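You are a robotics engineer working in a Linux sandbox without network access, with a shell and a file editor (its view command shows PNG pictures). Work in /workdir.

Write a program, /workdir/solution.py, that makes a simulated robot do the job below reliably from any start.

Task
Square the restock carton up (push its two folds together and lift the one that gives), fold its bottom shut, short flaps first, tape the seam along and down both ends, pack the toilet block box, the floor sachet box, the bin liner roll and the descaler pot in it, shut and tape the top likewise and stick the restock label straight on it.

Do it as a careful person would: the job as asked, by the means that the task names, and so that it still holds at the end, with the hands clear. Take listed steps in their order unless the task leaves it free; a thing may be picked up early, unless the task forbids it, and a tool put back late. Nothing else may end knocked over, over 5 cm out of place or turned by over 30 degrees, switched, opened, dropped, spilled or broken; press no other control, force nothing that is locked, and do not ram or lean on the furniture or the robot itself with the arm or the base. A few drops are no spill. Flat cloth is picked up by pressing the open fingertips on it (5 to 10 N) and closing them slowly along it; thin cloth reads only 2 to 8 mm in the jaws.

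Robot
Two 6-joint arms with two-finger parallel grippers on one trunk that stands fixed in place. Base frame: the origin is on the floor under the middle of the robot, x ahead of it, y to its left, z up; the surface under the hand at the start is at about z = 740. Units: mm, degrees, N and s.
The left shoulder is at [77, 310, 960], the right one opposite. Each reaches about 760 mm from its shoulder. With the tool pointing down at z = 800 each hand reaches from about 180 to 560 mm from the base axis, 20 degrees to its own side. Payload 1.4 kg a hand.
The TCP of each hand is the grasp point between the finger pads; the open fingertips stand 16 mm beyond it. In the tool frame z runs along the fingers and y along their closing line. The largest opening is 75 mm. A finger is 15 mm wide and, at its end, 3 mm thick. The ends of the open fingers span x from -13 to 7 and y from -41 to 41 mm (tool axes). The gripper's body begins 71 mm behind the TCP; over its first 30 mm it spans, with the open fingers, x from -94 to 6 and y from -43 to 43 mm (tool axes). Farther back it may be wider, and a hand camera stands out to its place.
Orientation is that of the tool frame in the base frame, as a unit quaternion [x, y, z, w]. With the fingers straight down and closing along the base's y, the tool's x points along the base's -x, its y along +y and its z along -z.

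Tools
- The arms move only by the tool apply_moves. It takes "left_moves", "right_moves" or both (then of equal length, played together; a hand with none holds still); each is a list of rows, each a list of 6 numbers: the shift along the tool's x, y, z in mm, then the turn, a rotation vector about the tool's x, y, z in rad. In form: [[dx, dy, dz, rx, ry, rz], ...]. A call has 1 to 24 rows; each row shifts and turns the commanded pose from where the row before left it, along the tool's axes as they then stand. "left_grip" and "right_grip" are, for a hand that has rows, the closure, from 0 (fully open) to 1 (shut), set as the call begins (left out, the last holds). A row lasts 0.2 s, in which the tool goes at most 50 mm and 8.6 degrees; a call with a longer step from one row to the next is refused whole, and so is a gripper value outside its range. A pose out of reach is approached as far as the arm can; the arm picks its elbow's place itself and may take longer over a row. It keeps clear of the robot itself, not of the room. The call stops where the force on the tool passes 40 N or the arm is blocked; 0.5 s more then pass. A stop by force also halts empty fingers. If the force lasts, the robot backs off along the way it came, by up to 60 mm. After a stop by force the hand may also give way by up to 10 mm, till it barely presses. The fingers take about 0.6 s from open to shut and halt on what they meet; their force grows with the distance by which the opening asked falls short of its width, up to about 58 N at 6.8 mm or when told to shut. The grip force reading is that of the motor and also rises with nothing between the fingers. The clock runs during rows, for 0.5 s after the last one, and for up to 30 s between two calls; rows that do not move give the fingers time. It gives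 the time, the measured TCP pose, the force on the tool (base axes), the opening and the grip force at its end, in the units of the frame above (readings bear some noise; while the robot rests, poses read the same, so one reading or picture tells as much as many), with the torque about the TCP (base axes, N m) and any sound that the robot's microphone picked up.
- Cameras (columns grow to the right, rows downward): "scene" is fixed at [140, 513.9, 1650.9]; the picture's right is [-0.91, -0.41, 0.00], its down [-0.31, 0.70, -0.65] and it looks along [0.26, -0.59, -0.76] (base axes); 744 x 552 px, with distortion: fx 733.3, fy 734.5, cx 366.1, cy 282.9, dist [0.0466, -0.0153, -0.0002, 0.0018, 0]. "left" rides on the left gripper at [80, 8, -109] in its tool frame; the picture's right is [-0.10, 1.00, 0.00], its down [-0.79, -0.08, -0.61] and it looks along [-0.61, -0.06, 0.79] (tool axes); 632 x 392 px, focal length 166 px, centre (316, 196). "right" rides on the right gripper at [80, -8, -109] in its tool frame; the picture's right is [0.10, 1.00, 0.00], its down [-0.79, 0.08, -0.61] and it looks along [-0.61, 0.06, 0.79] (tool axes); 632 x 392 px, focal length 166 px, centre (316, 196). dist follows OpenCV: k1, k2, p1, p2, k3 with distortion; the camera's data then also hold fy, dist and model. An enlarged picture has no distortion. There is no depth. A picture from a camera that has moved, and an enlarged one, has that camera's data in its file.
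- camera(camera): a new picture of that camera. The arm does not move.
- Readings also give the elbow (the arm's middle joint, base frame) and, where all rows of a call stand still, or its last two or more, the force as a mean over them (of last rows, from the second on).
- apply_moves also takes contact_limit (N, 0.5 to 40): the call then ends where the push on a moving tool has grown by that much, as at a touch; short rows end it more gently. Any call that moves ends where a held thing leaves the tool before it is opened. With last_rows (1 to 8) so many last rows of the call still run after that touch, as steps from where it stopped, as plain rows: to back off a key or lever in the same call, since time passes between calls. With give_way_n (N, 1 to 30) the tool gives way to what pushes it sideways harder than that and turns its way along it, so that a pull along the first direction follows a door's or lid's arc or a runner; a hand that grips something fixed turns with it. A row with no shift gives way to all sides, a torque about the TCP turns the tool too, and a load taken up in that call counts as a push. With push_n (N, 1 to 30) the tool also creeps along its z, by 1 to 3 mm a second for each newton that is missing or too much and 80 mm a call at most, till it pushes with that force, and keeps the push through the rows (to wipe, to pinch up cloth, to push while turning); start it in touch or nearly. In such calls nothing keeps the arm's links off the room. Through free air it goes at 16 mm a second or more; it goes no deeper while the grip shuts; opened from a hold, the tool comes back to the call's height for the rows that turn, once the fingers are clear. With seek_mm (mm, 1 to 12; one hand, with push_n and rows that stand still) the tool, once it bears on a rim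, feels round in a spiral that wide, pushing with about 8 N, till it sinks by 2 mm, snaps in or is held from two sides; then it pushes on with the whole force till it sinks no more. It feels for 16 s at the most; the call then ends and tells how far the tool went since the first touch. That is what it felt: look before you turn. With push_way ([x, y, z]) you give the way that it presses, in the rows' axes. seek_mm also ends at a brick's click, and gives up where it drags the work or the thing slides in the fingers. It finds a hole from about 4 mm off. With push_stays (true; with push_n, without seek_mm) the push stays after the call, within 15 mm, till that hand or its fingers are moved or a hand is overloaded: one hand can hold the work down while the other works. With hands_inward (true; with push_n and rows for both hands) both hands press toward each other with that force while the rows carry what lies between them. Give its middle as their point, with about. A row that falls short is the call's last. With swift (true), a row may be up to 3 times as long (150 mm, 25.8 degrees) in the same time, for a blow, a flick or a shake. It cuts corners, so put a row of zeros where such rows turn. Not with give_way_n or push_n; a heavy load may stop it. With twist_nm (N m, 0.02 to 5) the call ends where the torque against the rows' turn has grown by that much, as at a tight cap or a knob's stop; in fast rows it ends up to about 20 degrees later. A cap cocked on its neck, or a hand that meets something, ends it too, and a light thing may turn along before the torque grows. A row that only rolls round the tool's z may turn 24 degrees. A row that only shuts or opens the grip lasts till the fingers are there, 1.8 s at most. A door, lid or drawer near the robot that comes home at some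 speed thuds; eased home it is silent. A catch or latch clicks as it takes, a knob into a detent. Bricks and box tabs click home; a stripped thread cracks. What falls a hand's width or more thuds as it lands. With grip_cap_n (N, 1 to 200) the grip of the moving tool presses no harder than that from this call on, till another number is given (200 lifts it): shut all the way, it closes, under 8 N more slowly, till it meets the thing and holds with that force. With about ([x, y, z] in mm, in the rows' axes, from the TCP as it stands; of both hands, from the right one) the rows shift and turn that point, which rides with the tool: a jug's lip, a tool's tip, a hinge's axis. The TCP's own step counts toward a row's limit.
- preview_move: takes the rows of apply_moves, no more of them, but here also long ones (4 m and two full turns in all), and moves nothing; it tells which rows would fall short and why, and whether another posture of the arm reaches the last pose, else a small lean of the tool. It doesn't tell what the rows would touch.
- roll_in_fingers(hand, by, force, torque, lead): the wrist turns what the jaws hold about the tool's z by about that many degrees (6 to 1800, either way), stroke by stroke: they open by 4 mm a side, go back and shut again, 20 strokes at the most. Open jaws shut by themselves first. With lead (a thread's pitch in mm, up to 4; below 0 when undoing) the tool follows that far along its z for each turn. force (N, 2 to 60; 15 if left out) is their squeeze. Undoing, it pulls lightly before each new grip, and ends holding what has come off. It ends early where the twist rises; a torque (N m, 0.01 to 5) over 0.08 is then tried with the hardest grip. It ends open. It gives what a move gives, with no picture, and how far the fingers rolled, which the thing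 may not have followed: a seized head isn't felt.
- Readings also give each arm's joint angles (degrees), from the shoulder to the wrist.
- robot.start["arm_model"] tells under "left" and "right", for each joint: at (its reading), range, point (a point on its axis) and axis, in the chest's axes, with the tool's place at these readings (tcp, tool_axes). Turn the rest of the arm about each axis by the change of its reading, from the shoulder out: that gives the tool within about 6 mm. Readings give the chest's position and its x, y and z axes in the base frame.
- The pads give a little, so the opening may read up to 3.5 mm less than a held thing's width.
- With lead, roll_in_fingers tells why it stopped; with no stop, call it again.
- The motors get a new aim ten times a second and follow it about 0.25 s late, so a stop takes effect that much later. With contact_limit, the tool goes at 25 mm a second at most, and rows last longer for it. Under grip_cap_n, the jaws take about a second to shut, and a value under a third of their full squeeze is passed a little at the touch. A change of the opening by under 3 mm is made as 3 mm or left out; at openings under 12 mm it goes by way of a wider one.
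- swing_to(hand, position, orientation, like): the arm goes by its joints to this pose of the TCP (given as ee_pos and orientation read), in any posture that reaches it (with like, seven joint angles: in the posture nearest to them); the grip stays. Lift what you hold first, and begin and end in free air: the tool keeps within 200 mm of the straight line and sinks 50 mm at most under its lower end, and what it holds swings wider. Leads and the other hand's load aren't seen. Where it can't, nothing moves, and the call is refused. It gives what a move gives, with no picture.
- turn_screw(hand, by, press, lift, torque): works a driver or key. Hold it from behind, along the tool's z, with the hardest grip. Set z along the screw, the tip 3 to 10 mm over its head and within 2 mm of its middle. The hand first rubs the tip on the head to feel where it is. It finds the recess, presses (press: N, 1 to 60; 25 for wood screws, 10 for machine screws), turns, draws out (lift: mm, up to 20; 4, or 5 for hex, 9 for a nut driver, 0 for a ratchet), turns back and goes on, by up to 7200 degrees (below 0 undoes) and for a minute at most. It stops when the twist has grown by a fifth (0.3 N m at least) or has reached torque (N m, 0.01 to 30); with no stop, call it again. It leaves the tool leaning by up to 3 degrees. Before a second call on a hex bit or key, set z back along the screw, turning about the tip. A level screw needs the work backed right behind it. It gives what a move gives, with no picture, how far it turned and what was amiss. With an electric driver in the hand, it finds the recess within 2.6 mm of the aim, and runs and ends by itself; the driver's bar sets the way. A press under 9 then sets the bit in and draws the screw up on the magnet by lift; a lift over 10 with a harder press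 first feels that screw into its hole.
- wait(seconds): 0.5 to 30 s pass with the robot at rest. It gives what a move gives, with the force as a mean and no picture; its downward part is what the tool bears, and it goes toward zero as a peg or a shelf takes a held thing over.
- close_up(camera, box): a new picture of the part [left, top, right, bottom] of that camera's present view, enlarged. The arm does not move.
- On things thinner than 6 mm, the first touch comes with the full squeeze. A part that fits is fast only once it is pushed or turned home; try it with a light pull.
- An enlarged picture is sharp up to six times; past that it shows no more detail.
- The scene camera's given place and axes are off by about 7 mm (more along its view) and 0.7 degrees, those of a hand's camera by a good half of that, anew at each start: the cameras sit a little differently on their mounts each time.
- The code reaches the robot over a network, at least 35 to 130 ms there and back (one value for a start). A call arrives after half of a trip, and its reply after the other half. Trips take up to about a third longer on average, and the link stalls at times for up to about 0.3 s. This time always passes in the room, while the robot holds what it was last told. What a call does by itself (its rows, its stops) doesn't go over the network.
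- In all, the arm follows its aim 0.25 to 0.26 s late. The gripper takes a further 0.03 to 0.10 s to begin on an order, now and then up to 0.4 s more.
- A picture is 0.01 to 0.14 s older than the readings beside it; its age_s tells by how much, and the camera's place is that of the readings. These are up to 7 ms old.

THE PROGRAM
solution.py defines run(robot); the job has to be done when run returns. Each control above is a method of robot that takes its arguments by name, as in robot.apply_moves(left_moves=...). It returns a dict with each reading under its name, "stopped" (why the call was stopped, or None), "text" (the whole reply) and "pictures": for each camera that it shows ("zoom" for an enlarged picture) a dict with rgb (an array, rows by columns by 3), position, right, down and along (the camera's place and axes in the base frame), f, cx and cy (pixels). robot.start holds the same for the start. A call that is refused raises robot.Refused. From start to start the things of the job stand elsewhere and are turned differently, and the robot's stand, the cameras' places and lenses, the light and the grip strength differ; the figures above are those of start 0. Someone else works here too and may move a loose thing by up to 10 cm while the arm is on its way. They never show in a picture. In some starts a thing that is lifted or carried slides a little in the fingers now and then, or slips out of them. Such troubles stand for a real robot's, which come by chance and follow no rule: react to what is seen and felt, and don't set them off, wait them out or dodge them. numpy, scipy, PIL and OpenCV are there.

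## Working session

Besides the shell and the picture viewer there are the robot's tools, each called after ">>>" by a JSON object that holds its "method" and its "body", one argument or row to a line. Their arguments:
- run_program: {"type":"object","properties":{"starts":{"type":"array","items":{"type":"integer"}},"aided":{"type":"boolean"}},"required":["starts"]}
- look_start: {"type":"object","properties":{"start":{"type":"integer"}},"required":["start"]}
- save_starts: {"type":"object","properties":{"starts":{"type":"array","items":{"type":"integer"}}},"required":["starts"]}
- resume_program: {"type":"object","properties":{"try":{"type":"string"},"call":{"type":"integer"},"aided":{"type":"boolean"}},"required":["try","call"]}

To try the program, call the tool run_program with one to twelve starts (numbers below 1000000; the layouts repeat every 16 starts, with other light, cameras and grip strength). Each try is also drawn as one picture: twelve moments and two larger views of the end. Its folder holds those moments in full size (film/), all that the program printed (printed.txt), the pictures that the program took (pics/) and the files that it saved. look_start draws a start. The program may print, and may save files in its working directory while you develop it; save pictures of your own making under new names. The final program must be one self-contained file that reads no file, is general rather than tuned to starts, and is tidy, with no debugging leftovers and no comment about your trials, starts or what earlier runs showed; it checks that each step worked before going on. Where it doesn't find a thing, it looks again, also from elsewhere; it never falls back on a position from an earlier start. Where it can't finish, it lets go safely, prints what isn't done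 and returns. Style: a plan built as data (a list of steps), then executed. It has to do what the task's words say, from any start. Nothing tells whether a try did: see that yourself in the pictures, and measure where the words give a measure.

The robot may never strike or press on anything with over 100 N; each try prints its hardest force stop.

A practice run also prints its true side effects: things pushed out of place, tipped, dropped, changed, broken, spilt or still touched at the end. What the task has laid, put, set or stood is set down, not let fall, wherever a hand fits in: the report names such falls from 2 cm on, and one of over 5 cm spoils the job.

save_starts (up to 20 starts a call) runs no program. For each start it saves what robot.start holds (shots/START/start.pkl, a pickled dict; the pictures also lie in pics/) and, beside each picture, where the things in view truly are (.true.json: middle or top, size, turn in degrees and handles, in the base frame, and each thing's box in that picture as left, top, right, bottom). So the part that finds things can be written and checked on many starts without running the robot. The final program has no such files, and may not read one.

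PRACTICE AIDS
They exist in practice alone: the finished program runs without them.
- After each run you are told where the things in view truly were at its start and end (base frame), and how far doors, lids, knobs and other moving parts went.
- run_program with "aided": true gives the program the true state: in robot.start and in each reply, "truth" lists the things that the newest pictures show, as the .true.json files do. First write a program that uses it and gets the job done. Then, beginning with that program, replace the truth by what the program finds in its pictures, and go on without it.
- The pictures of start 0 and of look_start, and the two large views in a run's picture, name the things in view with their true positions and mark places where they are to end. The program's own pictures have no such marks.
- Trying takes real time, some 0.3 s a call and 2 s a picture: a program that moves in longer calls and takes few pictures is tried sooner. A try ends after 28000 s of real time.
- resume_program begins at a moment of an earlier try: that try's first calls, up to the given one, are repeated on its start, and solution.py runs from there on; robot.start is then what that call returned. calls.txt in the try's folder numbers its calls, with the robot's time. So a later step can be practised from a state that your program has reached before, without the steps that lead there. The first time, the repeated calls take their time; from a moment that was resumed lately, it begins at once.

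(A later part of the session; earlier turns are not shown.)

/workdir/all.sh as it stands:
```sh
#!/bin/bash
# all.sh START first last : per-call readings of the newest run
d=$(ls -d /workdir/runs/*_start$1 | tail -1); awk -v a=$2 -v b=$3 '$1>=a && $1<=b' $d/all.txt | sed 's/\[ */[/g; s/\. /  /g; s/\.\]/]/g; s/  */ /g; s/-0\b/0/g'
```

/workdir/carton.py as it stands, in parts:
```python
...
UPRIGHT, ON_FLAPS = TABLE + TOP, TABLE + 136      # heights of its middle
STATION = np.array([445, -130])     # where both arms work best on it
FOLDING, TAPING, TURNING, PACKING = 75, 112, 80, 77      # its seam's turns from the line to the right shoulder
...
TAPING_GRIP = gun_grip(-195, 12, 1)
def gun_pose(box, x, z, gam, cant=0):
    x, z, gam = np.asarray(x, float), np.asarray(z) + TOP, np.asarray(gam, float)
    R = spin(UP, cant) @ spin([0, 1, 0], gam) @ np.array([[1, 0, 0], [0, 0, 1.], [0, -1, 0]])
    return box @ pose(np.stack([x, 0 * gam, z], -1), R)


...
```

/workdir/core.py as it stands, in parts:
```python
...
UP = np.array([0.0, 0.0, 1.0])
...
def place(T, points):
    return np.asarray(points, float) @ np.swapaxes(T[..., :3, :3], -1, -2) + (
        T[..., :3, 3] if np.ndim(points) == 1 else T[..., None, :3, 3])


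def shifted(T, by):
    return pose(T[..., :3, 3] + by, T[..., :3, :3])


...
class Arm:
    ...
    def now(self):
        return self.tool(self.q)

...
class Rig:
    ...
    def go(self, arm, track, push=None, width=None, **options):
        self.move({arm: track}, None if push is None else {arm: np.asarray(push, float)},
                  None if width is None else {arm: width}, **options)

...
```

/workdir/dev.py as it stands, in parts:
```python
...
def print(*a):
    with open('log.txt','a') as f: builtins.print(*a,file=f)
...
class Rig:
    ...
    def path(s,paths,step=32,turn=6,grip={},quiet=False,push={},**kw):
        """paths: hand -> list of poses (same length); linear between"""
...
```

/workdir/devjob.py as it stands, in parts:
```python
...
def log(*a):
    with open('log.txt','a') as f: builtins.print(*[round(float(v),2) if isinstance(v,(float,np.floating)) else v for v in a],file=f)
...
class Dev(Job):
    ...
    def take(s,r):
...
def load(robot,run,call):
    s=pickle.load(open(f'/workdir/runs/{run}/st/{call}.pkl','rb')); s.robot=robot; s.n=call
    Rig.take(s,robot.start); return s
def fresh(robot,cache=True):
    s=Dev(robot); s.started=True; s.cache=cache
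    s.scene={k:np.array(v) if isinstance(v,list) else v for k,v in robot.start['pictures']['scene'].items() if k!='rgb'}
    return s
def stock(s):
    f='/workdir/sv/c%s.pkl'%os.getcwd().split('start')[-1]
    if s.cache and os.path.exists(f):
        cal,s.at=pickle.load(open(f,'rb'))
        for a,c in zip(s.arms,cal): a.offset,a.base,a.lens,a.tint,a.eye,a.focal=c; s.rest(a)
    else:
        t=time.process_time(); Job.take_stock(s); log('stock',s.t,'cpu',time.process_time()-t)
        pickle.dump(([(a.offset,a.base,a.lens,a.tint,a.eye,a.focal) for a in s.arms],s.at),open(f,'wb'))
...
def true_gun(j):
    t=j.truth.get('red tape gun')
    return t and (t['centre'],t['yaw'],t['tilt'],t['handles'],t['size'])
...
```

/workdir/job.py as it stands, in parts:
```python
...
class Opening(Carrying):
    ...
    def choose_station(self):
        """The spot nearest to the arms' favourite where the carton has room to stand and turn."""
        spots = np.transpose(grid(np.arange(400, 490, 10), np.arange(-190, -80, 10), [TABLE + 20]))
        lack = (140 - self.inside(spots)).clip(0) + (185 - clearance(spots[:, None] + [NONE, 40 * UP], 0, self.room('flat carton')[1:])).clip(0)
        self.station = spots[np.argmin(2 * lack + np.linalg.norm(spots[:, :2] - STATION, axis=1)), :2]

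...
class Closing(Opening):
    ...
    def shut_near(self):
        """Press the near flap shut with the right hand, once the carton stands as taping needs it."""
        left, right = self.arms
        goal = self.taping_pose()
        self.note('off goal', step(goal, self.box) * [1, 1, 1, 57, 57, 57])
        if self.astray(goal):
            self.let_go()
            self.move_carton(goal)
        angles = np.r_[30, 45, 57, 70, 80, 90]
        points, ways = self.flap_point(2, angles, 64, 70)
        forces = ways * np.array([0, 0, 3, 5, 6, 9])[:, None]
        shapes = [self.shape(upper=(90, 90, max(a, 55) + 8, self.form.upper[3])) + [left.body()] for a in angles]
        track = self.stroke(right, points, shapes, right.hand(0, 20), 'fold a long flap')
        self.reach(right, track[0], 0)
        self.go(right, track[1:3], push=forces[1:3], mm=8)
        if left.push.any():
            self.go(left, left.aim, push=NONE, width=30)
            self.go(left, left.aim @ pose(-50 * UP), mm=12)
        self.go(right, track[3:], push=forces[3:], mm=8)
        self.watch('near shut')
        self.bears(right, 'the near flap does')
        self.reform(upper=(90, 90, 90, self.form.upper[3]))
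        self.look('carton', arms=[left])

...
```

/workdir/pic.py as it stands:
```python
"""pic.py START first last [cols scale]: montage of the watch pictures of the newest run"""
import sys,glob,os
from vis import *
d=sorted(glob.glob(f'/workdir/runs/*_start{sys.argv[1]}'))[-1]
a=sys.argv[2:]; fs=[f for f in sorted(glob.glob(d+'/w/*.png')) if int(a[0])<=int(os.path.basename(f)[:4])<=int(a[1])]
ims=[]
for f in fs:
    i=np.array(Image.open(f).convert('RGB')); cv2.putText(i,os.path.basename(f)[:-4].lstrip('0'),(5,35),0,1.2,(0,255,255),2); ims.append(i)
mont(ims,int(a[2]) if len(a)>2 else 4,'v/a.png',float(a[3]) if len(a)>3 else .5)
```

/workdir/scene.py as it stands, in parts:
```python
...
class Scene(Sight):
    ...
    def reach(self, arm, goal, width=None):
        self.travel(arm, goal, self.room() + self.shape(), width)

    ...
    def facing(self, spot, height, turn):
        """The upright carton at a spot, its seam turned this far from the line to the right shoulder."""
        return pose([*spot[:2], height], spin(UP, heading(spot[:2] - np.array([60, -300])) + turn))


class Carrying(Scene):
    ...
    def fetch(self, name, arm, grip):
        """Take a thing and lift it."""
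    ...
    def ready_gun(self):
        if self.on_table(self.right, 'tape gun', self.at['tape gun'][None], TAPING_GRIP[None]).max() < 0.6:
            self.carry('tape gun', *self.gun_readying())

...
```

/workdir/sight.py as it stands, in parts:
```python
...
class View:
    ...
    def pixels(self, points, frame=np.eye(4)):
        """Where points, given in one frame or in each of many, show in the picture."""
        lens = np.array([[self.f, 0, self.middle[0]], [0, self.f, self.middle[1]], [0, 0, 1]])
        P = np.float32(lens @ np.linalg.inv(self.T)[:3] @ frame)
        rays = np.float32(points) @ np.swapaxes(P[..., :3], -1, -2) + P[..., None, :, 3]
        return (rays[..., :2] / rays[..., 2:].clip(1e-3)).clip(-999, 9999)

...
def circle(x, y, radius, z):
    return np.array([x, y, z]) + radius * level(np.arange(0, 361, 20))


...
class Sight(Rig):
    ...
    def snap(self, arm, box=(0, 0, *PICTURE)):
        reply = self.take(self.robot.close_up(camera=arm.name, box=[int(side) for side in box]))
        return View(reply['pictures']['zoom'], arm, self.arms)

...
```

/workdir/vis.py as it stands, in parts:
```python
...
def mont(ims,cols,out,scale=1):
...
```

View /workdir/v/a.png

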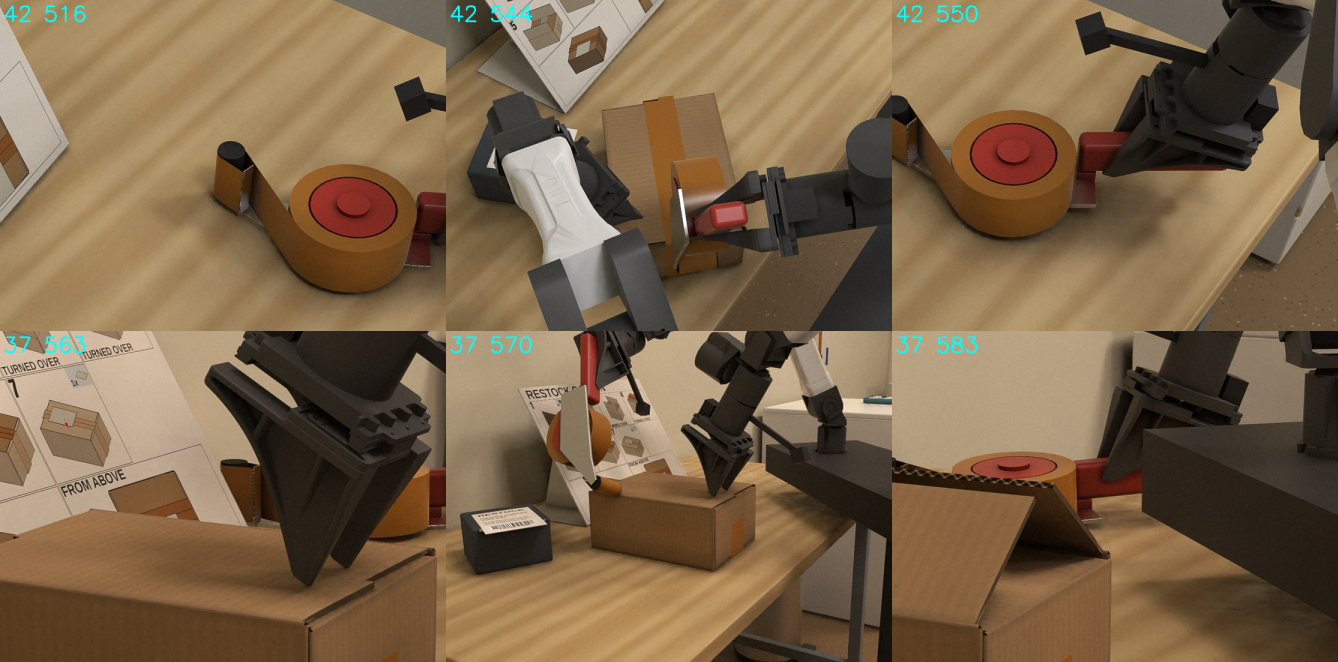

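```bash
cd /workdir; awk '/##### 26/{f=1} f' runs/071_start43/log.txt | sed -E 's/\| l \[[^|]*\|/|/; s/ tilt \[[^]]*\]//; s/ w 21.8//' | cut -c1-150 | head -24; echo; awk '/##### 24/{f=1} f' runs/071_start47/log.txt | cut -c1-170 | head -14; python3 - <<'EOF'
from vis import *
import glob,pickle
from devjob import *
ims=[]
for s,pat in ((43,('held','half','taped2')),(47,('near shut','bent','trouble'))):
  for p in pat:
    fs=[f for f in sorted(glob.glob(f'runs/071_start{s}/w/*{p}.png')) if int(f.split('/')[-1][:4])>(470 if s==43 else 480)]
    f=fs[0]; n=int(f.split('/')[-1][:4]); i=np.array(Image.open(f).convert('RGB')); cv2.putText(i,f'{s} {n} {p}',(5,35),0,1.2,(0,255,255),2); ims.append(i)
    j=pickle.load(open(f'runs/071_start{s}/st/{n}.pkl','rb')); G=j.right.now@np.linalg.inv(TAPING_GRIP)
    if p=='half': print(s,n,true_gun(j),'| believed roller',G[:3,3].round(),'handle',place(G,HANDLE).round(),'mid',place(G,[-141,50,0]).round())
mont(ims,3,'v/a.png',0.6)
EOF
```

```text
##### 26 tape the top t 1046.5 call 502 cpu 178 real 2725 MB 285 2601
  see 50 tape gun 1 [ 618. -521.  769.] 40 [74. 42.] ERR [-6.  1.  0.] 0.5
gripped #508 t1062 | r [ 448. -623.  754.] err [-1. -2. -2.] F[0. 1. 3.] w22
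      [ 478. -116.  792.] hd 138 z [  0.   0. 100.] bB90 bT90 bW92 fB90 fT26 lB90 lT90 lW88
(-133.0, -66.0, 80.0, 5.0, 0.0) #512 roller [-130.2    2.6  -70. ] err [ 2.8  2.6 -4. ] gam 79 F [-10.3  -2.1  -5.8] L [108.   6.  59.] rip 1 
(-133.0, -7.0, 80.0, 5.0, -0.8) #513 roller [-131.1   -0.8   -8.2] err [-0.8 -0.8 -1.2] gam 80 F [-0.2  3.4 -7.3] L [108.   6.  59.] rip 1 
(-111.0, 28.0, 90.0, 0.0, 0.0) #514 roller [-105.6    1.7   23.7] err [ 2.7  1.7 -4.3] gam 89 F [-4.8 -2.8 -3.5] L [109.   6.  58.] rip 0 
(-111.0, 11.0, 90.0, 0.0, 7.0) #515 roller [-110.3   -1.6   15.8] err [-2.1 -1.6  4.8] gam 90 F [-0.   1.1  8.1] L [109.   6.  59.] rip 0 
(-60.0, 11.0, 92.0, 0.5, 7.0) #516 roller [-64.1  -2.3  17.7] err [-6.8 -2.3  1.9] gam 93 F [-3.  -1.3  2.6] L [108.   7.  59.] rip 0 
  >> 517 1087.1 ['heard: snap']
(10.0, 11.0, 95.0, 0.5, 7.0) #517 roller [ 7.5 -3.3 18.6] err [-5.3 -3.3  2.8] gam 96 F [-2.8 -0.7  1.2] L [108.   7.  59.] rip 0 SNAP
   hold the carton left score 1.11 room 48.0 z [ 0.2 -0.7 -0.7]
half #523 t1096 | r [ 491. -112. 1060.] err [ 2. -1.  3.] F[ 2. -1.  2.] w22
      [ 481. -118.  792.] hd 136 z [ -0.  -0. 100.] bB90 bT90 fB90 fT-45 lB90 lT90 lW88 rT90
(112.0, 11.0, 128.0, 0.5, 7.0) #525 roller [112.2  -1.6  18.9] err [-2.5 -1.6  3.1] gam 129 F [-1.9  2.2  4.5] L [ 57. -94.  68.] rip 0 
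(148.0, -16.0, 155.0, 0.0, 0.0) #527 roller [152.1   2.4 -15.8] err [ 1.4  2.4 -4.6] gam 154 F [-2.3  1.8 -0.8] L [ 57. -94.  66.] rip 0 
(134.0, -16.0, 155.0, -4.5, 0.0) #528 roller [128.6   7.3 -14.2] err [-8.2  7.3 -3. ] gam 156 F [ 6.9 -2.  -9.1] L [ 60. -88.  62.] rip 0 
(134.0, -66.0, 155.0, -4.5, 0.5) #529 roller [130.2   1.7 -58.8] err [1.6 1.7 2.4] gam 155 F [ 5.5  2.7 -1.2] L [ 60. -88.  62.] rip 1 
   rips 1 0 1
(136.2, -64.0, 130.0, -4.5, 0.0) #530 roller [121.4   8.3 -58.2] err [-9.4  8.3  1. ] gam 132 F [ 5.8  0.4 -8.4] L [ 59. -81.  60.] rip 0 
(139.9, -64.0, 122.0, -4.5, 0.0) #531 roller [134.6   3.3 -60.9] err [ 0.2  3.3 -1.7] gam 123 F [ 7.1 -2.3 -5.7] L [ 59. -79.  59.] rip 0 
(143.2, -64.0, 114.0, -4.5, 0.0) #532 roller [148.5  -5.2 -53.9] err [10.6 -5.2  5.3] gam 114 F [ 9.6 -1.4 -5.9] L [ 59. -79.  59.] rip 0 
  >> 534 1125.7 ['heard: snap']
(165.0, 35.0, 115.0, 0.0, 0.0) #534 roller [162.    0.4  38.9] err [ 2.5  0.4 -0.9] gam 114 F [ 0.7 -0.7 -6.9] L [ 55. -77.  64.] rip 0 SNAP

##### 24 bend the far top flap t 1038.7 call 483 cpu 174 real 2583 MB 288 2604
   hold a long flap left score 0.31 room 14.0 z [ 0.6 -0.7 -0.4]
bent #489 t1057 | l [408. -39. 862.] err [-3.  2. -2.] F[-2.  4. 10.] w3 | r [ 490. -188.  848.] err [-3. -2. -1.] F[-1. -0. 12.] w0
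      [ 456. -122.  792.] hd 138 z [ -0.  -0. 100.] bT90 bW92 fT71 lB90 lT90 lW88 rB90 rT90 rW88
##### 25 shut the far top flap t 1062.2 call 492 cpu 174 real 2665 MB 288 2604
   hold the flaps left score 0.45 room 55.0 z [ 0.6 -0.5 -0.6]
  >> 495 1070.9 ['stopped in row 4 (left hand): the arm was blocked (hand on something outside); the commanded pose is now the measured one']
PRINT Could not shut the far top flap: the robot stopped: stopped in row 4 (left hand): the arm was blocked (hand on something outside); the commanded pose is now the mea
!!!!! TROUBLE Failed('the robot stopped: stopped in row 4 (left hand): the arm was blocked (hand on something outside); the commanded pose is now the measured one') [761,
trouble #496 t1071 | l [405. -78. 866.] err [0. 0. 0.] F[-1.  1.  1.] w44 | r [ 490. -188.  850.] err [0. 0. 0.] F[-1.  0.  1.] w0
      [ 456. -122.  792.] hd 138 z [ -0.  -0. 100.] bT89 bW92 fT80 lB90 lT90 lW88 rB90 rT90 rW88
  see 45 carton 1 [ 456. -123.  793.] 138 [62. 15.] ERR [-0. -1.  1.] -0.4
  see 46 carton 2 [ 457. -123.  793.] 138 [75. 25.] ERR [ 1. -0.  1.] -0.1
##### 23 shut the near top flap t 1100.7 call 510 cpu 177 real 2760 MB 288 2580
43 523 ([491.0, -143.0, 1003.0], -24.0, 92, [[468.0, -126.0, 1094.0]], [307.0, 125.0, 58.0]) | believed roller [ 473. -110.  865.] handle [ 479. -119. 1102.] mid [ 498. -136. 1010.]
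```

View /workdir/v/a.png

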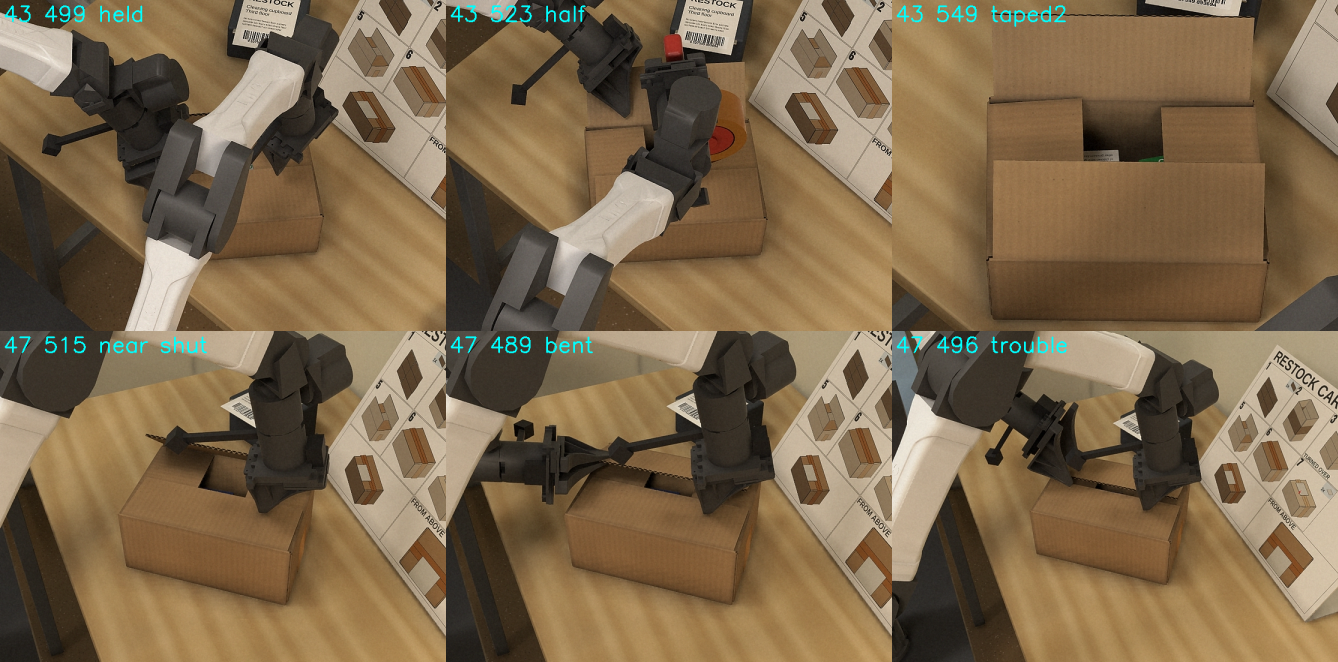

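```bash
cd /workdir; ./all.sh 47 493 496 | cut -c1-200;  awk '/##### 24/{f=1} /##### 26/{exit} f' runs/071_start43/log.txt | cut -c1-170 | head -14; ./all.sh 43 494 500 | cut -d'|' -f1,2 | cut -c1-200; grep -h -E "hold the flaps|bears left" runs/07[01]_start*/log.txt | paste -sd' ' | sed 's/hold the flaps left/\n/g; s/   bears left//g' | cut -c1-80 | awk 'NR<34' | paste - - ; tail -5 runs/071_start47/calls.txt | cut -c1-200; sed -n 495,496p runs/071_start47/calls.txt | cut -c1-600
```

```text
493 1065.4 | l [432 -17 907] e[2 7 0] P[0 0 0] F[-5 5 0] w44 q[41 15 116 0 91 -1] | r [490 -188 848] e[-3 -2 -1] P[0 0 -9] F[-1 0 10] w0 q[12 44 70 54 93 36]
494 1069.0 | l [395 -67 850] e[2 -1 3] P[0 0 -10] F[1 0 12] w44 q[50 23 121 -15 97 5] | r [490 -188 848] e[-3 -2 -1] P[0 0 -9] F[0 -1 12] w0 q[12 44 70 54 93 36]
495 1070.9 | l [405 -78 866] e[0 0 0] P[0 0 0] F[-1 1 1] w44 q[50 23 121 -19 97 6] | r [490 -188 850] e[0 0 0] P[0 0 0] F[-1 0 1] w0 q[12 44 70 54 93 36]
##### 24 bend the far top flap t 1006.6 call 484 cpu 176 real 2595 MB 285 2599
   hold a long flap left score 0.31 room 14.0 z [ 0.6 -0.7 -0.4]
bent #490 t1024 | l [430. -31. 864.] err [ 2.  5. -0.] F[-0.  4.  8.] w3 | r [ 506. -185.  851.] err [-4. -1.  2.] F[ 2.  1. 12.] w0
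      [ 478. -117.  792.] hd 138 z [  0.   0. 100.] bB90 bT90 bW92 fT71 lB90 lT90 lW88 rT90 rW88
##### 25 shut the far top flap t 1028.7 call 493 cpu 176 real 2668 MB 285 2604
   hold the flaps left score 1.2 room 43.0 z [ 0.4 -0.3 -0.9]
held #499 t1042 | l [393. -48. 852.] err [-16.  11.   5.] F[-1.  5. 24.] w44 | r [ 508. -184.  885.] err [-2. -1. -4.] F[-0. -1. -2.] w0
      [ 478. -116.  792.] hd 138 z [ -0.  -0. 100.] bB90 bT90 bW92 fB90 fT26 lB90 lT90 lW88 rT90 rW88
   bears left [104.6   4.2   5.6]
  see 49 carton 2 [ 477. -118.  793.] 137 [68. 31.] ERR [-0. -2.  1.] -1.2
495 1035.9 | l [454 -45 929] e[6 -26 21] P[0 0 0] F[6 -8 5] w43 q[40 32 80 32 86 -4] 
496 1039.5 | l [394 -48 853] e[-15 11 6] P[0 0 -10] F[-1 2 20] w44 q[46 35 89 30 89 2] 
497 1040.9 | l [393 -48 852] e[-16 11 5] P[0 0 -15] F[-1 4 23] w44 q[46 35 89 29 89 2] 
498 1042.3 | l [393 -48 852] e[-16 11 5] P[0 0 -15] F[-1 5 24] w44 q[46 35 89 29 89 2] 
500 1046.5 | l [393 -48 852] e[-16 11 5] P[0 0 -15] F[-2 4 24] w44 q[46 35 89 29 89 2] 
   	 score 1.2 room 30.0 z [ 0.4 -0.3 -0.9]  [85.8 -5.6  2.6]    
 score 1.2 room 52.0 z [ 0.4 -0.3 -0.9]  [87.3 -2.   1.7]    	 score 1.2 room 27.0 z [ 0.4 -0.3 -0.9]  [86.9 -4.4  7.6]    
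 score 1.2 room 45.0 z [ 0.4 -0.3 -0.9]  [87.7 -2.7  5.9]    	 score 1.2 room 29.0 z [ 0.4 -0.3 -0.9]  [88.6 -4.6  6. ]    
 score 1.2 room 28.0 z [ 0.4 -0.3 -0.9]  [88.8 -3.9  5.8]    	 score 1.2 room 49.0 z [ 0.4 -0.4 -0.9]  [85.3 -8.2  4.9]    
 score 1.2 room 26.0 z [ 0.4 -0.3 -0.9]  [86.1 -3.2  5.7]    	 score 1.2 room 27.0 z [ 0.4 -0.3 -0.9]  [102.7   2.9   5.3]    
 score 1.2 room 30.0 z [ 0.4 -0.3 -0.9]  [88.1 -3.   3.8]    	 score 1.2 room 50.0 z [ 0.4 -0.4 -0.9]  [89.4 -2.9  2.8]    
 score 1.2 room 25.0 z [ 0.3 -0.4 -0.9]  [85.3 -2.   4.2]    	 score 1.2 room 26.0 z [ 0.4 -0.3 -0.9]  [87.6 -4.7  3.9]    
 score 1.2 room 44.0 z [ 0.4 -0.3 -0.9]  [87.4 -3.   3.1]    	 score 1.2 room 19.0 z [ 0.3 -0.4 -0.9]  [87.5 -5.6  3. ]    
 score 1.2 room 40.0 z [ 0.4 -0.3 -0.9]  [87.  -3.6  1.2]    	 score 1.2 room 27.0 z [ 0.4 -0.3 -0.9]  [84.2 -3.5  5.3]    
 score 1.06 room 25.0 z [ 0.4 -0.3 -0.9]  [89.8 -1.3  5.6]    	 score 1.2 room 45.0 z [ 0.4 -0.3 -0.9]  [88.4 -3.6  4.3]    
 score 1.2 room 21.0 z [ 0.4 -0.4 -0.9]  [89.  -7.6  7.3]    	 score 1.2 room 39.0 z [ 0.4 -0.3 -0.9]  [85.6 -3.4  5.5]    
 score 1.2 room 26.0 z [ 0.4 -0.4 -0.9]  [85.2 -4.   6.1]    	 score 1.2 room 48.0 z [ 0.4 -0.4 -0.9]  [86.2 -4.1  4.9]    
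 score 1.2 room 25.0 z [ 0.4 -0.4 -0.9]  [86.2 -2.8  8.1]    	 score 1.2 room 43.0 z [ 0.4 -0.3 -0.9]  [104.6   4.2   5.6]    
 score 1.2 room 31.0 z [ 0.3 -0.4 -0.9]  [102.9  10.4   4.8]    	 score 1.2 room 31.0 z [ 0.3 -0.4 -0.9]  [104.3   9.7   4.8]    
 score 1.2 room 31.0 z [ 0.3 -0.4 -0.9]  [104.4  11.2   4.9]    	 score 1.2 room 31.0 z [ 0.3 -0.4 -0.9]  [104.4  10.1   4.7]    
 score 1.2 room 30.0 z [ 0.4 -0.4 -0.9]  [89.7 -4.1  3.7]    	 score 0.45 room 55.0 z [ 0.6 -0.5 -0.6]    
 score 0.41 room 45.0 z [ 0.6 -0.6 -0.5]    	
613 1336.8 s apply_moves
614 1339.9 s apply_moves
615 1340.0 s close_up
616 1343.9 s apply_moves
617 1344.0 s close_up
495 1070.9 s apply_moves
496 1071.0 s close_up
```

```bash
cd /workdir; awk '/##### 11/{f=1} f' runs/071_start39/log.txt | cut -c1-170 | head -12; ./all.sh 39 205 222 | cut -d'|' -f1,3 | cut -c1-160|head -12; grep -B3 -A3 "102.7" runs/07*/log.txt | cut -c1-200 | grep -E "\[.*hd|bears"; f=$(ls runs/071_start39/w/*trouble* | head -1); echo $f; python3 pic.py 39 200 216 3 0.55
```

```text
##### 11 tape the bottom t 396.5 call 193 cpu 101 real 1018 MB 281 2355
  see 22 tape gun 1 [ 626. -424.  769.] 40 [74. 46.] ERR [-4.  2.  0.] 0.5
gripped #199 t410 | l [393. -60. 934.] err [3. 2. 4.] F[-2.  4. 17.] w44 | r [ 457. -528.  755.] err [-0. -4. -1.] F[ 1. -1.  3.] w22
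      [ 450. -124.  877.] hd 136 z [   0.   -0. -100.] bB89 bT0 bW92 fB90 fT2 lB90 lT0 lW88
  >> 201 418.2 ['stopped in row 24 (right hand): the arm was blocked; the commanded pose is now the measured one']
PRINT Could not tape the bottom: the robot stopped: stopped in row 24 (right hand): the arm was blocked; the commanded pose is now the measured one.
!!!!! TROUBLE Failed('the robot stopped: stopped in row 24 (right hand): the arm was blocked; the commanded pose is now the measured one') [761, 564, 143, 420, 413, 35, 3
trouble #202 t418 | l [400. -65. 945.] err [0. 0. 0.] F[1. 1. 3.] w44 | r [ 655. -492. 1125.] err [0. 0. 0.] F[ 0. -1. -1.] w22
      [ 454. -128.  876.] hd 136 z [   0.    0. -100.] bB83 bT0 bW92 fB85 fT2 lB90 lT0 lW88
  >> 205 422.9 ['stopped in row 1 (right hand): the arm was blocked; the commanded pose is now the measured one']
PRINT While letting go: the robot stopped: stopped in row 1 (right hand): the arm was blocked; the commanded pose is now the measured one.
!!!!! TROUBLE Failed('the robot stopped: stopped in row 1 (right hand): the arm was blocked; the commanded pose is now the measured one') [492, 460, 413, 35, 393]
205 422.9 | r [695 -329 1008] e[0 0 0] P[0 0 0] F[0 0 -2] w22 q[-25 25 81 -2 78 48]
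208 426.0 | r [695 -329 1007] e[0 0 -1] P[0 0 0] F[1 -1 -2] w22 q[-25 25 82 -2 78 48]
209 426.8 | r [708 -331 1027] e[12 -2 20] P[0 0 0] F[7 -2 -4] w22 q[-25 25 81 -6 78 49]
210 429.0 | r [659 -495 1124] e[5 -1 18] P[0 0 0] F[4 -2 -3] w22 q[-25 25 81 -6 78 49]
212 430.8 | r [643 -495 1145] e[2 -1 26] P[0 0 0] F[2 0 -6] w22 q[-26 21 83 -5 77 49]
215 437.8 | r [638 -494 1114] e[-5 1 -31] P[0 0 0] F[0 1 -2] w22 q[-26 22 84 -1 77 47]
216 442.8 | r [455 -525 821] e[-2 -2 0] P[0 0 0] F[-2 2 -2] w22 q[-40 41 86 51 79 99]
217 443.9 | r [455 -526 780] e[-2 -2 -2] P[0 0 0] F[1 -1 -2] w22 q[-40 45 90 43 79 99]
218 445.1 | r [457 -528 758] e[0 -4 2] P[0 0 0] F[-3 3 0] w22 q[-40 48 90 39 79 100]
220 446.0 | r [456 -527 756] e[-1 -3 0] P[0 0 0] F[-2 2 2] w22 q[-40 48 90 39 79 100]
221 448.0 | r [457 -526 757] e[-1 -3 1] P[0 0 0] F[0 -1 0] w60 q[-40 48 90 39 79 100]
222 449.4 | r [455 -526 817] e[-2 -3 -4] P[0 0 0] F[0 2 -2] w60 q[-40 42 86 51 79 100]
runs/070_start14/log.txt-      [ 449. -117.  876.] hd 137 z [   0.    0. -100.] bB90 bW92 fB90 lB90 lT-1 lW88 rB90 rT0 rW88
runs/070_start14/log.txt:   bears left [102.7   2.9   5.3]
runs/071_start39/w/0202 trouble.png
```

View /workdir/v/a.png

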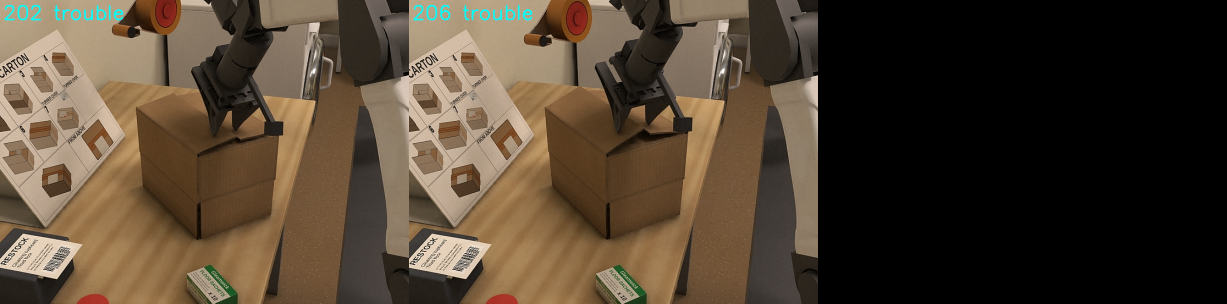

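```bash
cd /workdir; cp job.py job_v7.py; cp scene.py scene_v5.py; cp carton.py carton_v5.py; cp core.py core_v5.py; cp solution.py sol_dev.py; cat solution.py; cat > solution.py <<'EOF'
import sys; sys.path.insert(0,'/workdir')
from devjob import *
@guard
def run(robot):
    j=fresh(robot); stock(j); R=j.right; out=[]
    j.choose_station(); j.ready_gun()
    def shot(tag):
        v=j.snap(R); g=true_gun(j); out.append((tag,v,R.now,g)); log(tag,g,R.now[:3,3],R.width); pickle.dump(out,open('gun.pkl','wb'))
    j.fetch('tape gun',R,TAPING_GRIP); shot('lifted')
    home=R.aim; box=j.facing(STATION,UPRIGHT+83,TAPING)
    for k in range(3):
        j.reach(R,gun_pose(box,-165,-66,80)@TAPING_GRIP); shot('ready')
        j.go(R,gun_pose(box,[-111,10],11,[90,95])@TAPING_GRIP); shot('top')
        j.reach(R,shifted(home,-30*UP)); shot('home')
        j.go(R,R.aim,width=0,grip_cap_n=12 if k else 25); j.take(robot.wait(seconds=1.5)); shot('loose')
        j.go(R,R.aim,width=0,grip_cap_n=200); j.go(R,shifted(home,40*UP)); shot('tight')
EOF
```

```text
import os,sys; os.environ['OMP_NUM_THREADS']=os.environ['OPENBLAS_NUM_THREADS']='1'; sys.path.insert(0,'/workdir')
from devjob import *
cv2.setNumThreads(1)
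@guard
def run(robot):
    j=fresh(robot); execute(j,0)
```

>>> {"method": "run_program", "body": {
  "starts": [42,37],
  "aided": true
}}

```text
start 42: the program ran to its end; ended at 0 s after 0 calls; force stops 0; side effects: none; picture: runs/072_start42/film.png
truly, at the start (base frame, mm): restock carton middle [452.0, -285.0, 742.0], turned -73.0 degrees; toilet block box middle [355.0, -53.0, 760.0], turned -99.0 degrees; restock carton inside top [409.0, -299.0, 828.0], turned -73.0 degrees; floor sachet box middle [501.0, 1.0, 758.0], turned 21.0 degrees; bin liner roll middle [421.0, 129.0, 758.0], turned 30.0 degrees; descaler pot middle [617.0, 158.0, 760.0], turned 140.0 degrees; restock label middle [647.0, -44.0, 815.0], turned -64.0 degrees; restock carton left bottom flap middle [356.0, -279.0, 749.0], turned to 0.0 degrees (shut 90.0, open 0.0); restock carton front bottom flap middle [362.0, -313.0, 742.0], turned to 0.0 degrees (shut 90.0, open 0.0); restock carton left wall middle [441.0, -252.0, 749.0], turned to 2.0 degrees (shut 90.0, open 0.0); restock carton back bottom flap middle [413.0, -476.0, 752.0], turned to 0.0 degrees (shut 90.0, open 0.0); restock carton left top flap middle [527.0, -225.0, 749.0], turned to 0.0 degrees (shut 90.0, open 0.0); restock carton back wall middle [502.0, -448.0, 752.0], turned to 178.0 degrees (shut 90.0, open 0.0); restock carton front top flap middle [541.0, -257.0, 742.0], turned to 0.0 degrees (shut 90.0, open 0.0); restock carton back top flap middle [592.0, -420.0, 752.0], turned to 0.0 degrees (shut 90.0, open 0.0)
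truly, at the end (base frame, mm): restock carton middle [452.0, -285.0, 742.0], turned -73.0 degrees; toilet block box middle [355.0, -53.0, 760.0], turned -99.0 degrees; restock carton inside top [409.0, -299.0, 828.0], turned -73.0 degrees; floor sachet box middle [501.0, 1.0, 758.0], turned 21.0 degrees; bin liner roll middle [421.0, 129.0, 758.0], turned 30.0 degrees; descaler pot middle [617.0, 158.0, 760.0], turned 140.0 degrees; restock label middle [647.0, -44.0, 815.0], turned -64.0 degrees; restock carton left bottom flap middle [356.0, -279.0, 749.0], turned to 0.0 degrees (shut 90.0, open 0.0); restock carton front bottom flap middle [362.0, -313.0, 742.0], turned to 0.0 degrees (shut 90.0, open 0.0); restock carton left wall middle [441.0, -252.0, 749.0], turned to 2.0 degrees (shut 90.0, open 0.0); restock carton back bottom flap middle [413.0, -476.0, 752.0], turned to 0.0 degrees (shut 90.0, open 0.0); restock carton left top flap middle [527.0, -225.0, 749.0], turned to 0.0 degrees (shut 90.0, open 0.0); restock carton back wall middle [502.0, -448.0, 752.0], turned to 178.0 degrees (shut 90.0, open 0.0); restock carton front top flap middle [541.0, -257.0, 742.0], turned to 0.0 degrees (shut 90.0, open 0.0); restock carton back top flap middle [592.0, -420.0, 752.0], turned to 0.0 degrees (shut 90.0, open 0.0)
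truly, parts that move: restock carton left bottom flap turns from 90 (shut) to 0 (open) degrees: 0 at the start, 0 to 0 on the way, 0 at the end; restock carton front bottom flap turns from 90 (shut) to 0 (open) degrees: 0 at the start, 0 to 0 on the way, 0 at the end; restock carton left wall turns from 90 (shut) to 0 (open) degrees: 2 at the start, 2 to 2 on the way, 2 at the end; restock carton back bottom flap turns from 90 (shut) to 0 (open) degrees: 0 at the start, 0 to 0 on the way, 0 at the end; restock carton left top flap turns from 90 (shut) to 0 (open) degrees: 0 at the start, 0 to 0 on the way, 0 at the end; restock carton back wall turns from 90 (shut) to 0 (open) degrees: 178 at the start, 178 to 178 on the way, 178 at the end; restock carton front top flap turns from 90 (shut) to 0 (open) degrees: 0 at the start, 0 to 0 on the way, 0 at the end; restock carton back top flap turns from 90 (shut) to 0 (open) degrees: 0 at the start, 0 to 0 on the way, 0 at the end

start 37: the program ran to its end; ended at 47 s after 26 calls; force stops 0; side effects: tape gun is still touched; picture: runs/072_start37/film.png
truly, at the start (base frame, mm): restock carton middle [327.0, -169.0, 742.0], turned -147.0 degrees; toilet block box middle [483.0, 9.0, 760.0], turned -18.0 degrees; restock carton inside top [302.0, -131.0, 828.0], turned -147.0 degrees; floor sachet box middle [623.0, 205.0, 758.0], turned -138.0 degrees; bin liner roll middle [642.0, -16.0, 758.0], turned -151.0 degrees; descaler pot middle [421.0, 92.0, 760.0], turned 120.0 degrees; restock label middle [727.0, -107.0, 815.0], turned -164.0 degrees; restock carton left wall middle [356.0, -150.0, 749.0], turned to 2.0 degrees (shut 90.0, open 0.0); restock carton left top flap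 middle [405.0, -225.0, 749.0], turned to 0.0 degrees (shut 90.0, open 0.0); restock carton front top flap middle [378.0, -247.0, 742.0], turned to 0.0 degrees (shut 90.0, open 0.0); restock carton left bottom flap middle [307.0, -74.0, 749.0], turned to 0.0 degrees (shut 90.0, open 0.0); restock carton front bottom flap middle [275.0, -90.0, 742.0], turned to 0.0 degrees (shut 90.0, open 0.0); restock carton back wall middle [184.0, -261.0, 752.0], turned to 178.0 degrees (shut 90.0, open 0.0); restock carton back top flap middle [236.0, -340.0, 752.0], turned to 0.0 degrees (shut 90.0, open 0.0); restock carton back bottom flap middle [133.0, -183.0, 752.0], turned to 0.0 degrees (shut 90.0, open 0.0); restock carton right bottom flap middle [106.0, -205.0, 745.0], turned to -0.0 degrees (shut 90.0, open 0.0)
truly, at the end (base frame, mm): restock carton middle [327.0, -169.0, 742.0], turned -147.0 degrees; toilet block box middle [483.0, 9.0, 760.0], turned -18.0 degrees; restock carton inside top [302.0, -131.0, 828.0], turned -147.0 degrees; floor sachet box middle [623.0, 205.0, 758.0], turned -138.0 degrees; bin liner roll middle [642.0, -16.0, 758.0], turned -151.0 degrees; descaler pot middle [421.0, 92.0, 760.0], turned 120.0 degrees; restock label middle [727.0, -107.0, 815.0], turned -164.0 degrees; red tape gun middle [608.0, -301.0, 993.0], turned 133.0 degrees; carton leaflet middle [509.0, -464.0, 873.0], turned -134.0 degrees; label feeder middle [734.0, -132.0, 777.0], turned -164.0 degrees; restock carton left top flap middle [405.0, -225.0, 749.0], turned to 0.0 degrees (shut 90.0, open 0.0); restock carton front top flap middle [378.0, -247.0, 742.0], turned to 0.0 degrees (shut 90.0, open 0.0); restock carton left wall middle [356.0, -150.0, 749.0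], turned to 2.0 degrees (shut 90.0, open 0.0)
truly, parts that move: restock carton left wall turns from 90 (shut) to 0 (open) degrees: 2 at the start, 2 to 2 on the way, 2 at the end; restock carton left top flap turns from 90 (shut) to 0 (open) degrees: 0 at the start, 0 to 0 on the way, 0 at the end; restock carton front top flap turns from 90 (shut) to 0 (open) degrees: 0 at the start, 0 to 0 on the way, 0 at the end; restock carton left bottom flap turns from 90 (shut) to 0 (open) degrees: 0 at the start, 0 to 0 on the way, 0 at the end; restock carton front bottom flap turns from 90 (shut) to 0 (open) degrees: 0 at the start, 0 to 0 on the way, 0 at the end; restock carton back wall turns from 90 (shut) to 0 (open) degrees: 178 at the start, 178 to 178 on the way, 178 at the end; restock carton back top flap turns from 90 (shut) to 0 (open) degrees: 0 at the start, 0 to 0 on the way, 0 at the end; restock carton back bottom flap turns from 90 (shut) to 0 (open) degrees: 0 at the start, 0 to 0 on the way, 0 at the end
```

```bash
cd /workdir; tail -4 runs/072_start42/log.txt | cut -c1-200; cut -c1-200 runs/072_start37/log.txt | tail -14; python3 - <<'EOF'
from devjob import *
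from vis import mont
out=pickle.load(open('runs/072_start37/gun.pkl','rb')); ims=[]
m=MODELS['tape gun']
for tag,v,T,g in out[:6]:
    im=v.rgb.copy()
    for p in v.pixels(m.edges,T@np.linalg.inv(TAPING_GRIP)): cv2.circle(im,(int(p[0]),int(p[1])),1,(0,255,255),-1)
    im[v.open==0]//=2; ims.append(im)
mont(ims[:4],2,'v/a.png',1)
EOF
```

```text
  File "/workdir/scene.py", line 299, in carry
    raise Failed(f'there is no place to put the {name}')
core.Failed: there is no place to put the tape gun

raceback (most recent call last):
  File "/workdir/devjob.py", line 103, in run
    try: f(robot)
         ~^^^^^^^
  File "solution.py", line 13, in run
    j.go(R,gun_pose(box,[-111,10],11,[90,95])@TAPING_GRIP); shot('top')
           ~~~~~~~~^^^^^^^^^^^^^^^^^^^^^^^^^^
  File "/workdir/carton.py", line 91, in gun_pose
    return box @ pose(np.stack([x, 0 * gam, z], -1), R)
                      ~~~~~~~~^^^^^^^^^^^^^^^^^^^^^
    raise ValueError('all input arrays must have the same shape')
ValueError: all input arrays must have the same shape
```

View /workdir/v/a.png

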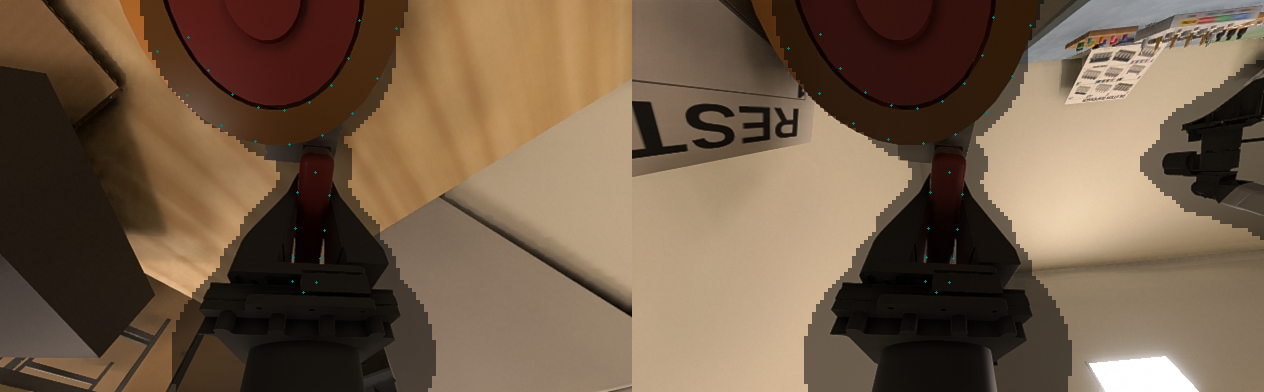

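```bash
cd /workdir; sed -i 's/gun_pose(box,\[-111,10\],11,\[90,95\])/gun_pose(box,[-111,10],[11,11],[90,95])/; 1s/.*/import os,sys; os.environ["OMP_NUM_THREADS"]=os.environ["OPENBLAS_NUM_THREADS"]="1"; sys.path.insert(0,"\/workdir")/' solution.py; head -3 solution.py
```

```text
import os,sys; os.environ["OMP_NUM_THREADS"]=os.environ["OPENBLAS_NUM_THREADS"]="1"; sys.path.insert(0,"/workdir")
from devjob import *
@guard
```

>>> {"method": "run_program", "body": {
  "starts": [37],
  "aided": true
}}

```text
start 37: the program ran to its end; ended at 141 s after 69 calls; force stops 0; side effects: tape gun is still touched; picture: runs/073_start37/film.png
truly, at the start (base frame, mm): restock carton middle [327.0, -169.0, 742.0], turned -147.0 degrees; toilet block box middle [483.0, 9.0, 760.0], turned -18.0 degrees; restock carton inside top [302.0, -131.0, 828.0], turned -147.0 degrees; floor sachet box middle [623.0, 205.0, 758.0], turned -138.0 degrees; bin liner roll middle [642.0, -16.0, 758.0], turned -151.0 degrees; descaler pot middle [421.0, 92.0, 760.0], turned 120.0 degrees; restock label middle [727.0, -107.0, 815.0], turned -164.0 degrees; restock carton left wall middle [356.0, -150.0, 749.0], turned to 2.0 degrees (shut 90.0, open 0.0); restock carton left top flap middle [405.0, -225.0, 749.0], turned to 0.0 degrees (shut 90.0, open 0.0); restock carton front top flap middle [378.0, -247.0, 742.0], turned to 0.0 degrees (shut 90.0, open 0.0); restock carton left bottom flap middle [307.0, -74.0, 749.0], turned to 0.0 degrees (shut 90.0, open 0.0); restock carton front bottom flap middle [275.0, -90.0, 742.0], turned to 0.0 degrees (shut 90.0, open 0.0); restock carton back wall middle [184.0, -261.0, 752.0], turned to 178.0 degrees (shut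 90.0, open 0.0); restock carton back top flap middle [236.0, -340.0, 752.0], turned to 0.0 degrees (shut 90.0, open 0.0); restock carton back bottom flap middle [133.0, -183.0, 752.0], turned to 0.0 degrees (shut 90.0, open 0.0); restock carton right bottom flap middle [106.0, -205.0, 745.0], turned to -0.0 degrees (shut 90.0, open 0.0)
truly, at the end (base frame, mm): restock carton middle [327.0, -169.0, 742.0], turned -147.0 degrees; toilet block box middle [483.0, 9.0, 760.0], turned -18.0 degrees; restock carton inside top [302.0, -131.0, 828.0], turned -147.0 degrees; floor sachet box middle [623.0, 205.0, 758.0], turned -138.0 degrees; bin liner roll middle [642.0, -16.0, 758.0], turned -151.0 degrees; descaler pot middle [421.0, 92.0, 760.0], turned 120.0 degrees; restock label middle [727.0, -107.0, 815.0], turned -164.0 degrees; red tape gun middle [159.0, -610.0, 862.0], turned 0.0 degrees; restock carton right top flap middle [204.0, -356.0, 745.0], turned to -0.0 degrees (shut 90.0, open 0.0); restock carton back top flap middle [236.0, -340.0, 752.0], turned to 0.0 degrees (shut 90.0, open 0.0); restock carton back wall middle [184.0, -261.0, 752.0], turned to 178.0 degrees (shut 90.0, open 0.0); restock carton right bottom flap middle [106.0, -205.0, 745.0], turned to -0.0 degrees (shut 90.0, open 0.0); carton leaflet middle [514.0, -473.0, 873.0], turned -132.0 degrees
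truly, parts that move: restock carton left wall turns from 90 (shut) to 0 (open) degrees: 2 at the start, 2 to 2 on the way, 2 at the end; restock carton left top flap turns from 90 (shut) to 0 (open) degrees: 0 at the start, 0 to 0 on the way, 0 at the end; restock carton front top flap turns from 90 (shut) to 0 (open) degrees: 0 at the start, 0 to 0 on the way, 0 at the end; restock carton left bottom flap turns from 90 (shut) to 0 (open) degrees: 0 at the start, 0 to 0 on the way, 0 at the end; restock carton front bottom flap turns from 90 (shut) to 0 (open) degrees: 0 at the start, 0 to 0 on the way, 0 at the end; restock carton back wall turns from 90 (shut) to 0 (open) degrees: 178 at the start, 178 to 178 on the way, 178 at the end; restock carton back top flap turns from 90 (shut) to 0 (open) degrees: 0 at the start, 0 to 0 on the way, 0 at the end; restock carton back bottom flap turns from 90 (shut) to 0 (open) degrees: 0 at the start, 0 to 0 on the way, 0 at the end
```

```bash
cd /workdir; python3 - <<'EOF'
from devjob import *
from vis import mont
out=pickle.load(open('runs/073_start37/gun.pkl','rb')); ims=[]
m=MODELS['tape gun']
for tag,v,T,g in out:
    G=T@np.linalg.inv(TAPING_GRIP); I=np.linalg.inv(G)
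    c,h=place(I,np.array(g[0])),place(I,np.array(g[3][0])); d=c-h
    print(tag,g[2],'centre',c,'handle',h,'pivot',round(np.degrees(np.arctan2(-d[2],d[0])),1))
    im=v.rgb.copy()
    for p in v.pixels(m.edges,G): cv2.circle(im,(int(p[0]),int(p[1])),1,(0,255,255),-1)
    ims.append(im[:250,100:500])
mont([ims[k] for k in (0,4,5,9,10,15)],3,'v/a.png',1)
EOF
```

```text
lifted 0 centre [-140.6   49.8    2.2] handle [-233.5   32.6    1.7] pivot -0.3
ready 90 centre [-139.6   50.9    9. ] handle [-233.1   33.8    9.7] pivot 0.4
top 90 centre [-137.6   49.8   10.1] handle [-231.4   32.1   10. ] pivot -0.1
home 1 centre [-141.    50.6    2.2] handle [-235.1   32.7    2.7] pivot 0.3
loose 8 centre [-140.    49.4   -5.4] handle [-232.2   32.5    7.1] pivot 7.7
tight 8 centre [-140.3   49.1   -6. ] handle [-232.5   32.     6.6] pivot 7.8
ready 98 centre [-138.8   51.3    1.6] handle [-231.2   34.1   14.8] pivot 8.1
top 97 centre [-137.7   49.7    1.7] handle [-230.2   32.8   14.6] pivot 7.9
home 8 centre [-139.8   49.6   -5.3] handle [-233.1   32.4    6.5] pivot 7.2
loose 9 centre [-140.    49.    -6.1] handle [-232.3   31.8    6.8] pivot 7.9
tight 9 centre [-140.1   49.7   -6.9] handle [-233.4   32.3    6.9] pivot 8.4
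ready 98 centre [-138.2   51.2    0.1] handle [-230.6   34.3   14.6] pivot 8.9
top 98 centre [-136.3   50.4    1.4] handle [-228.9   32.7   15. ] pivot 8.3
home 9 centre [-134.4   50.3   -6. ] handle [-226.6   32.5    6.6] pivot 7.8
loose 9 centre [-135.1   50.1   -6.2] handle [-227.4   32.8    7. ] pivot 8.1
tight 9 centre [-135.6   49.    -6.6] handle [-228.9   31.7    6.3] pivot 7.9
```

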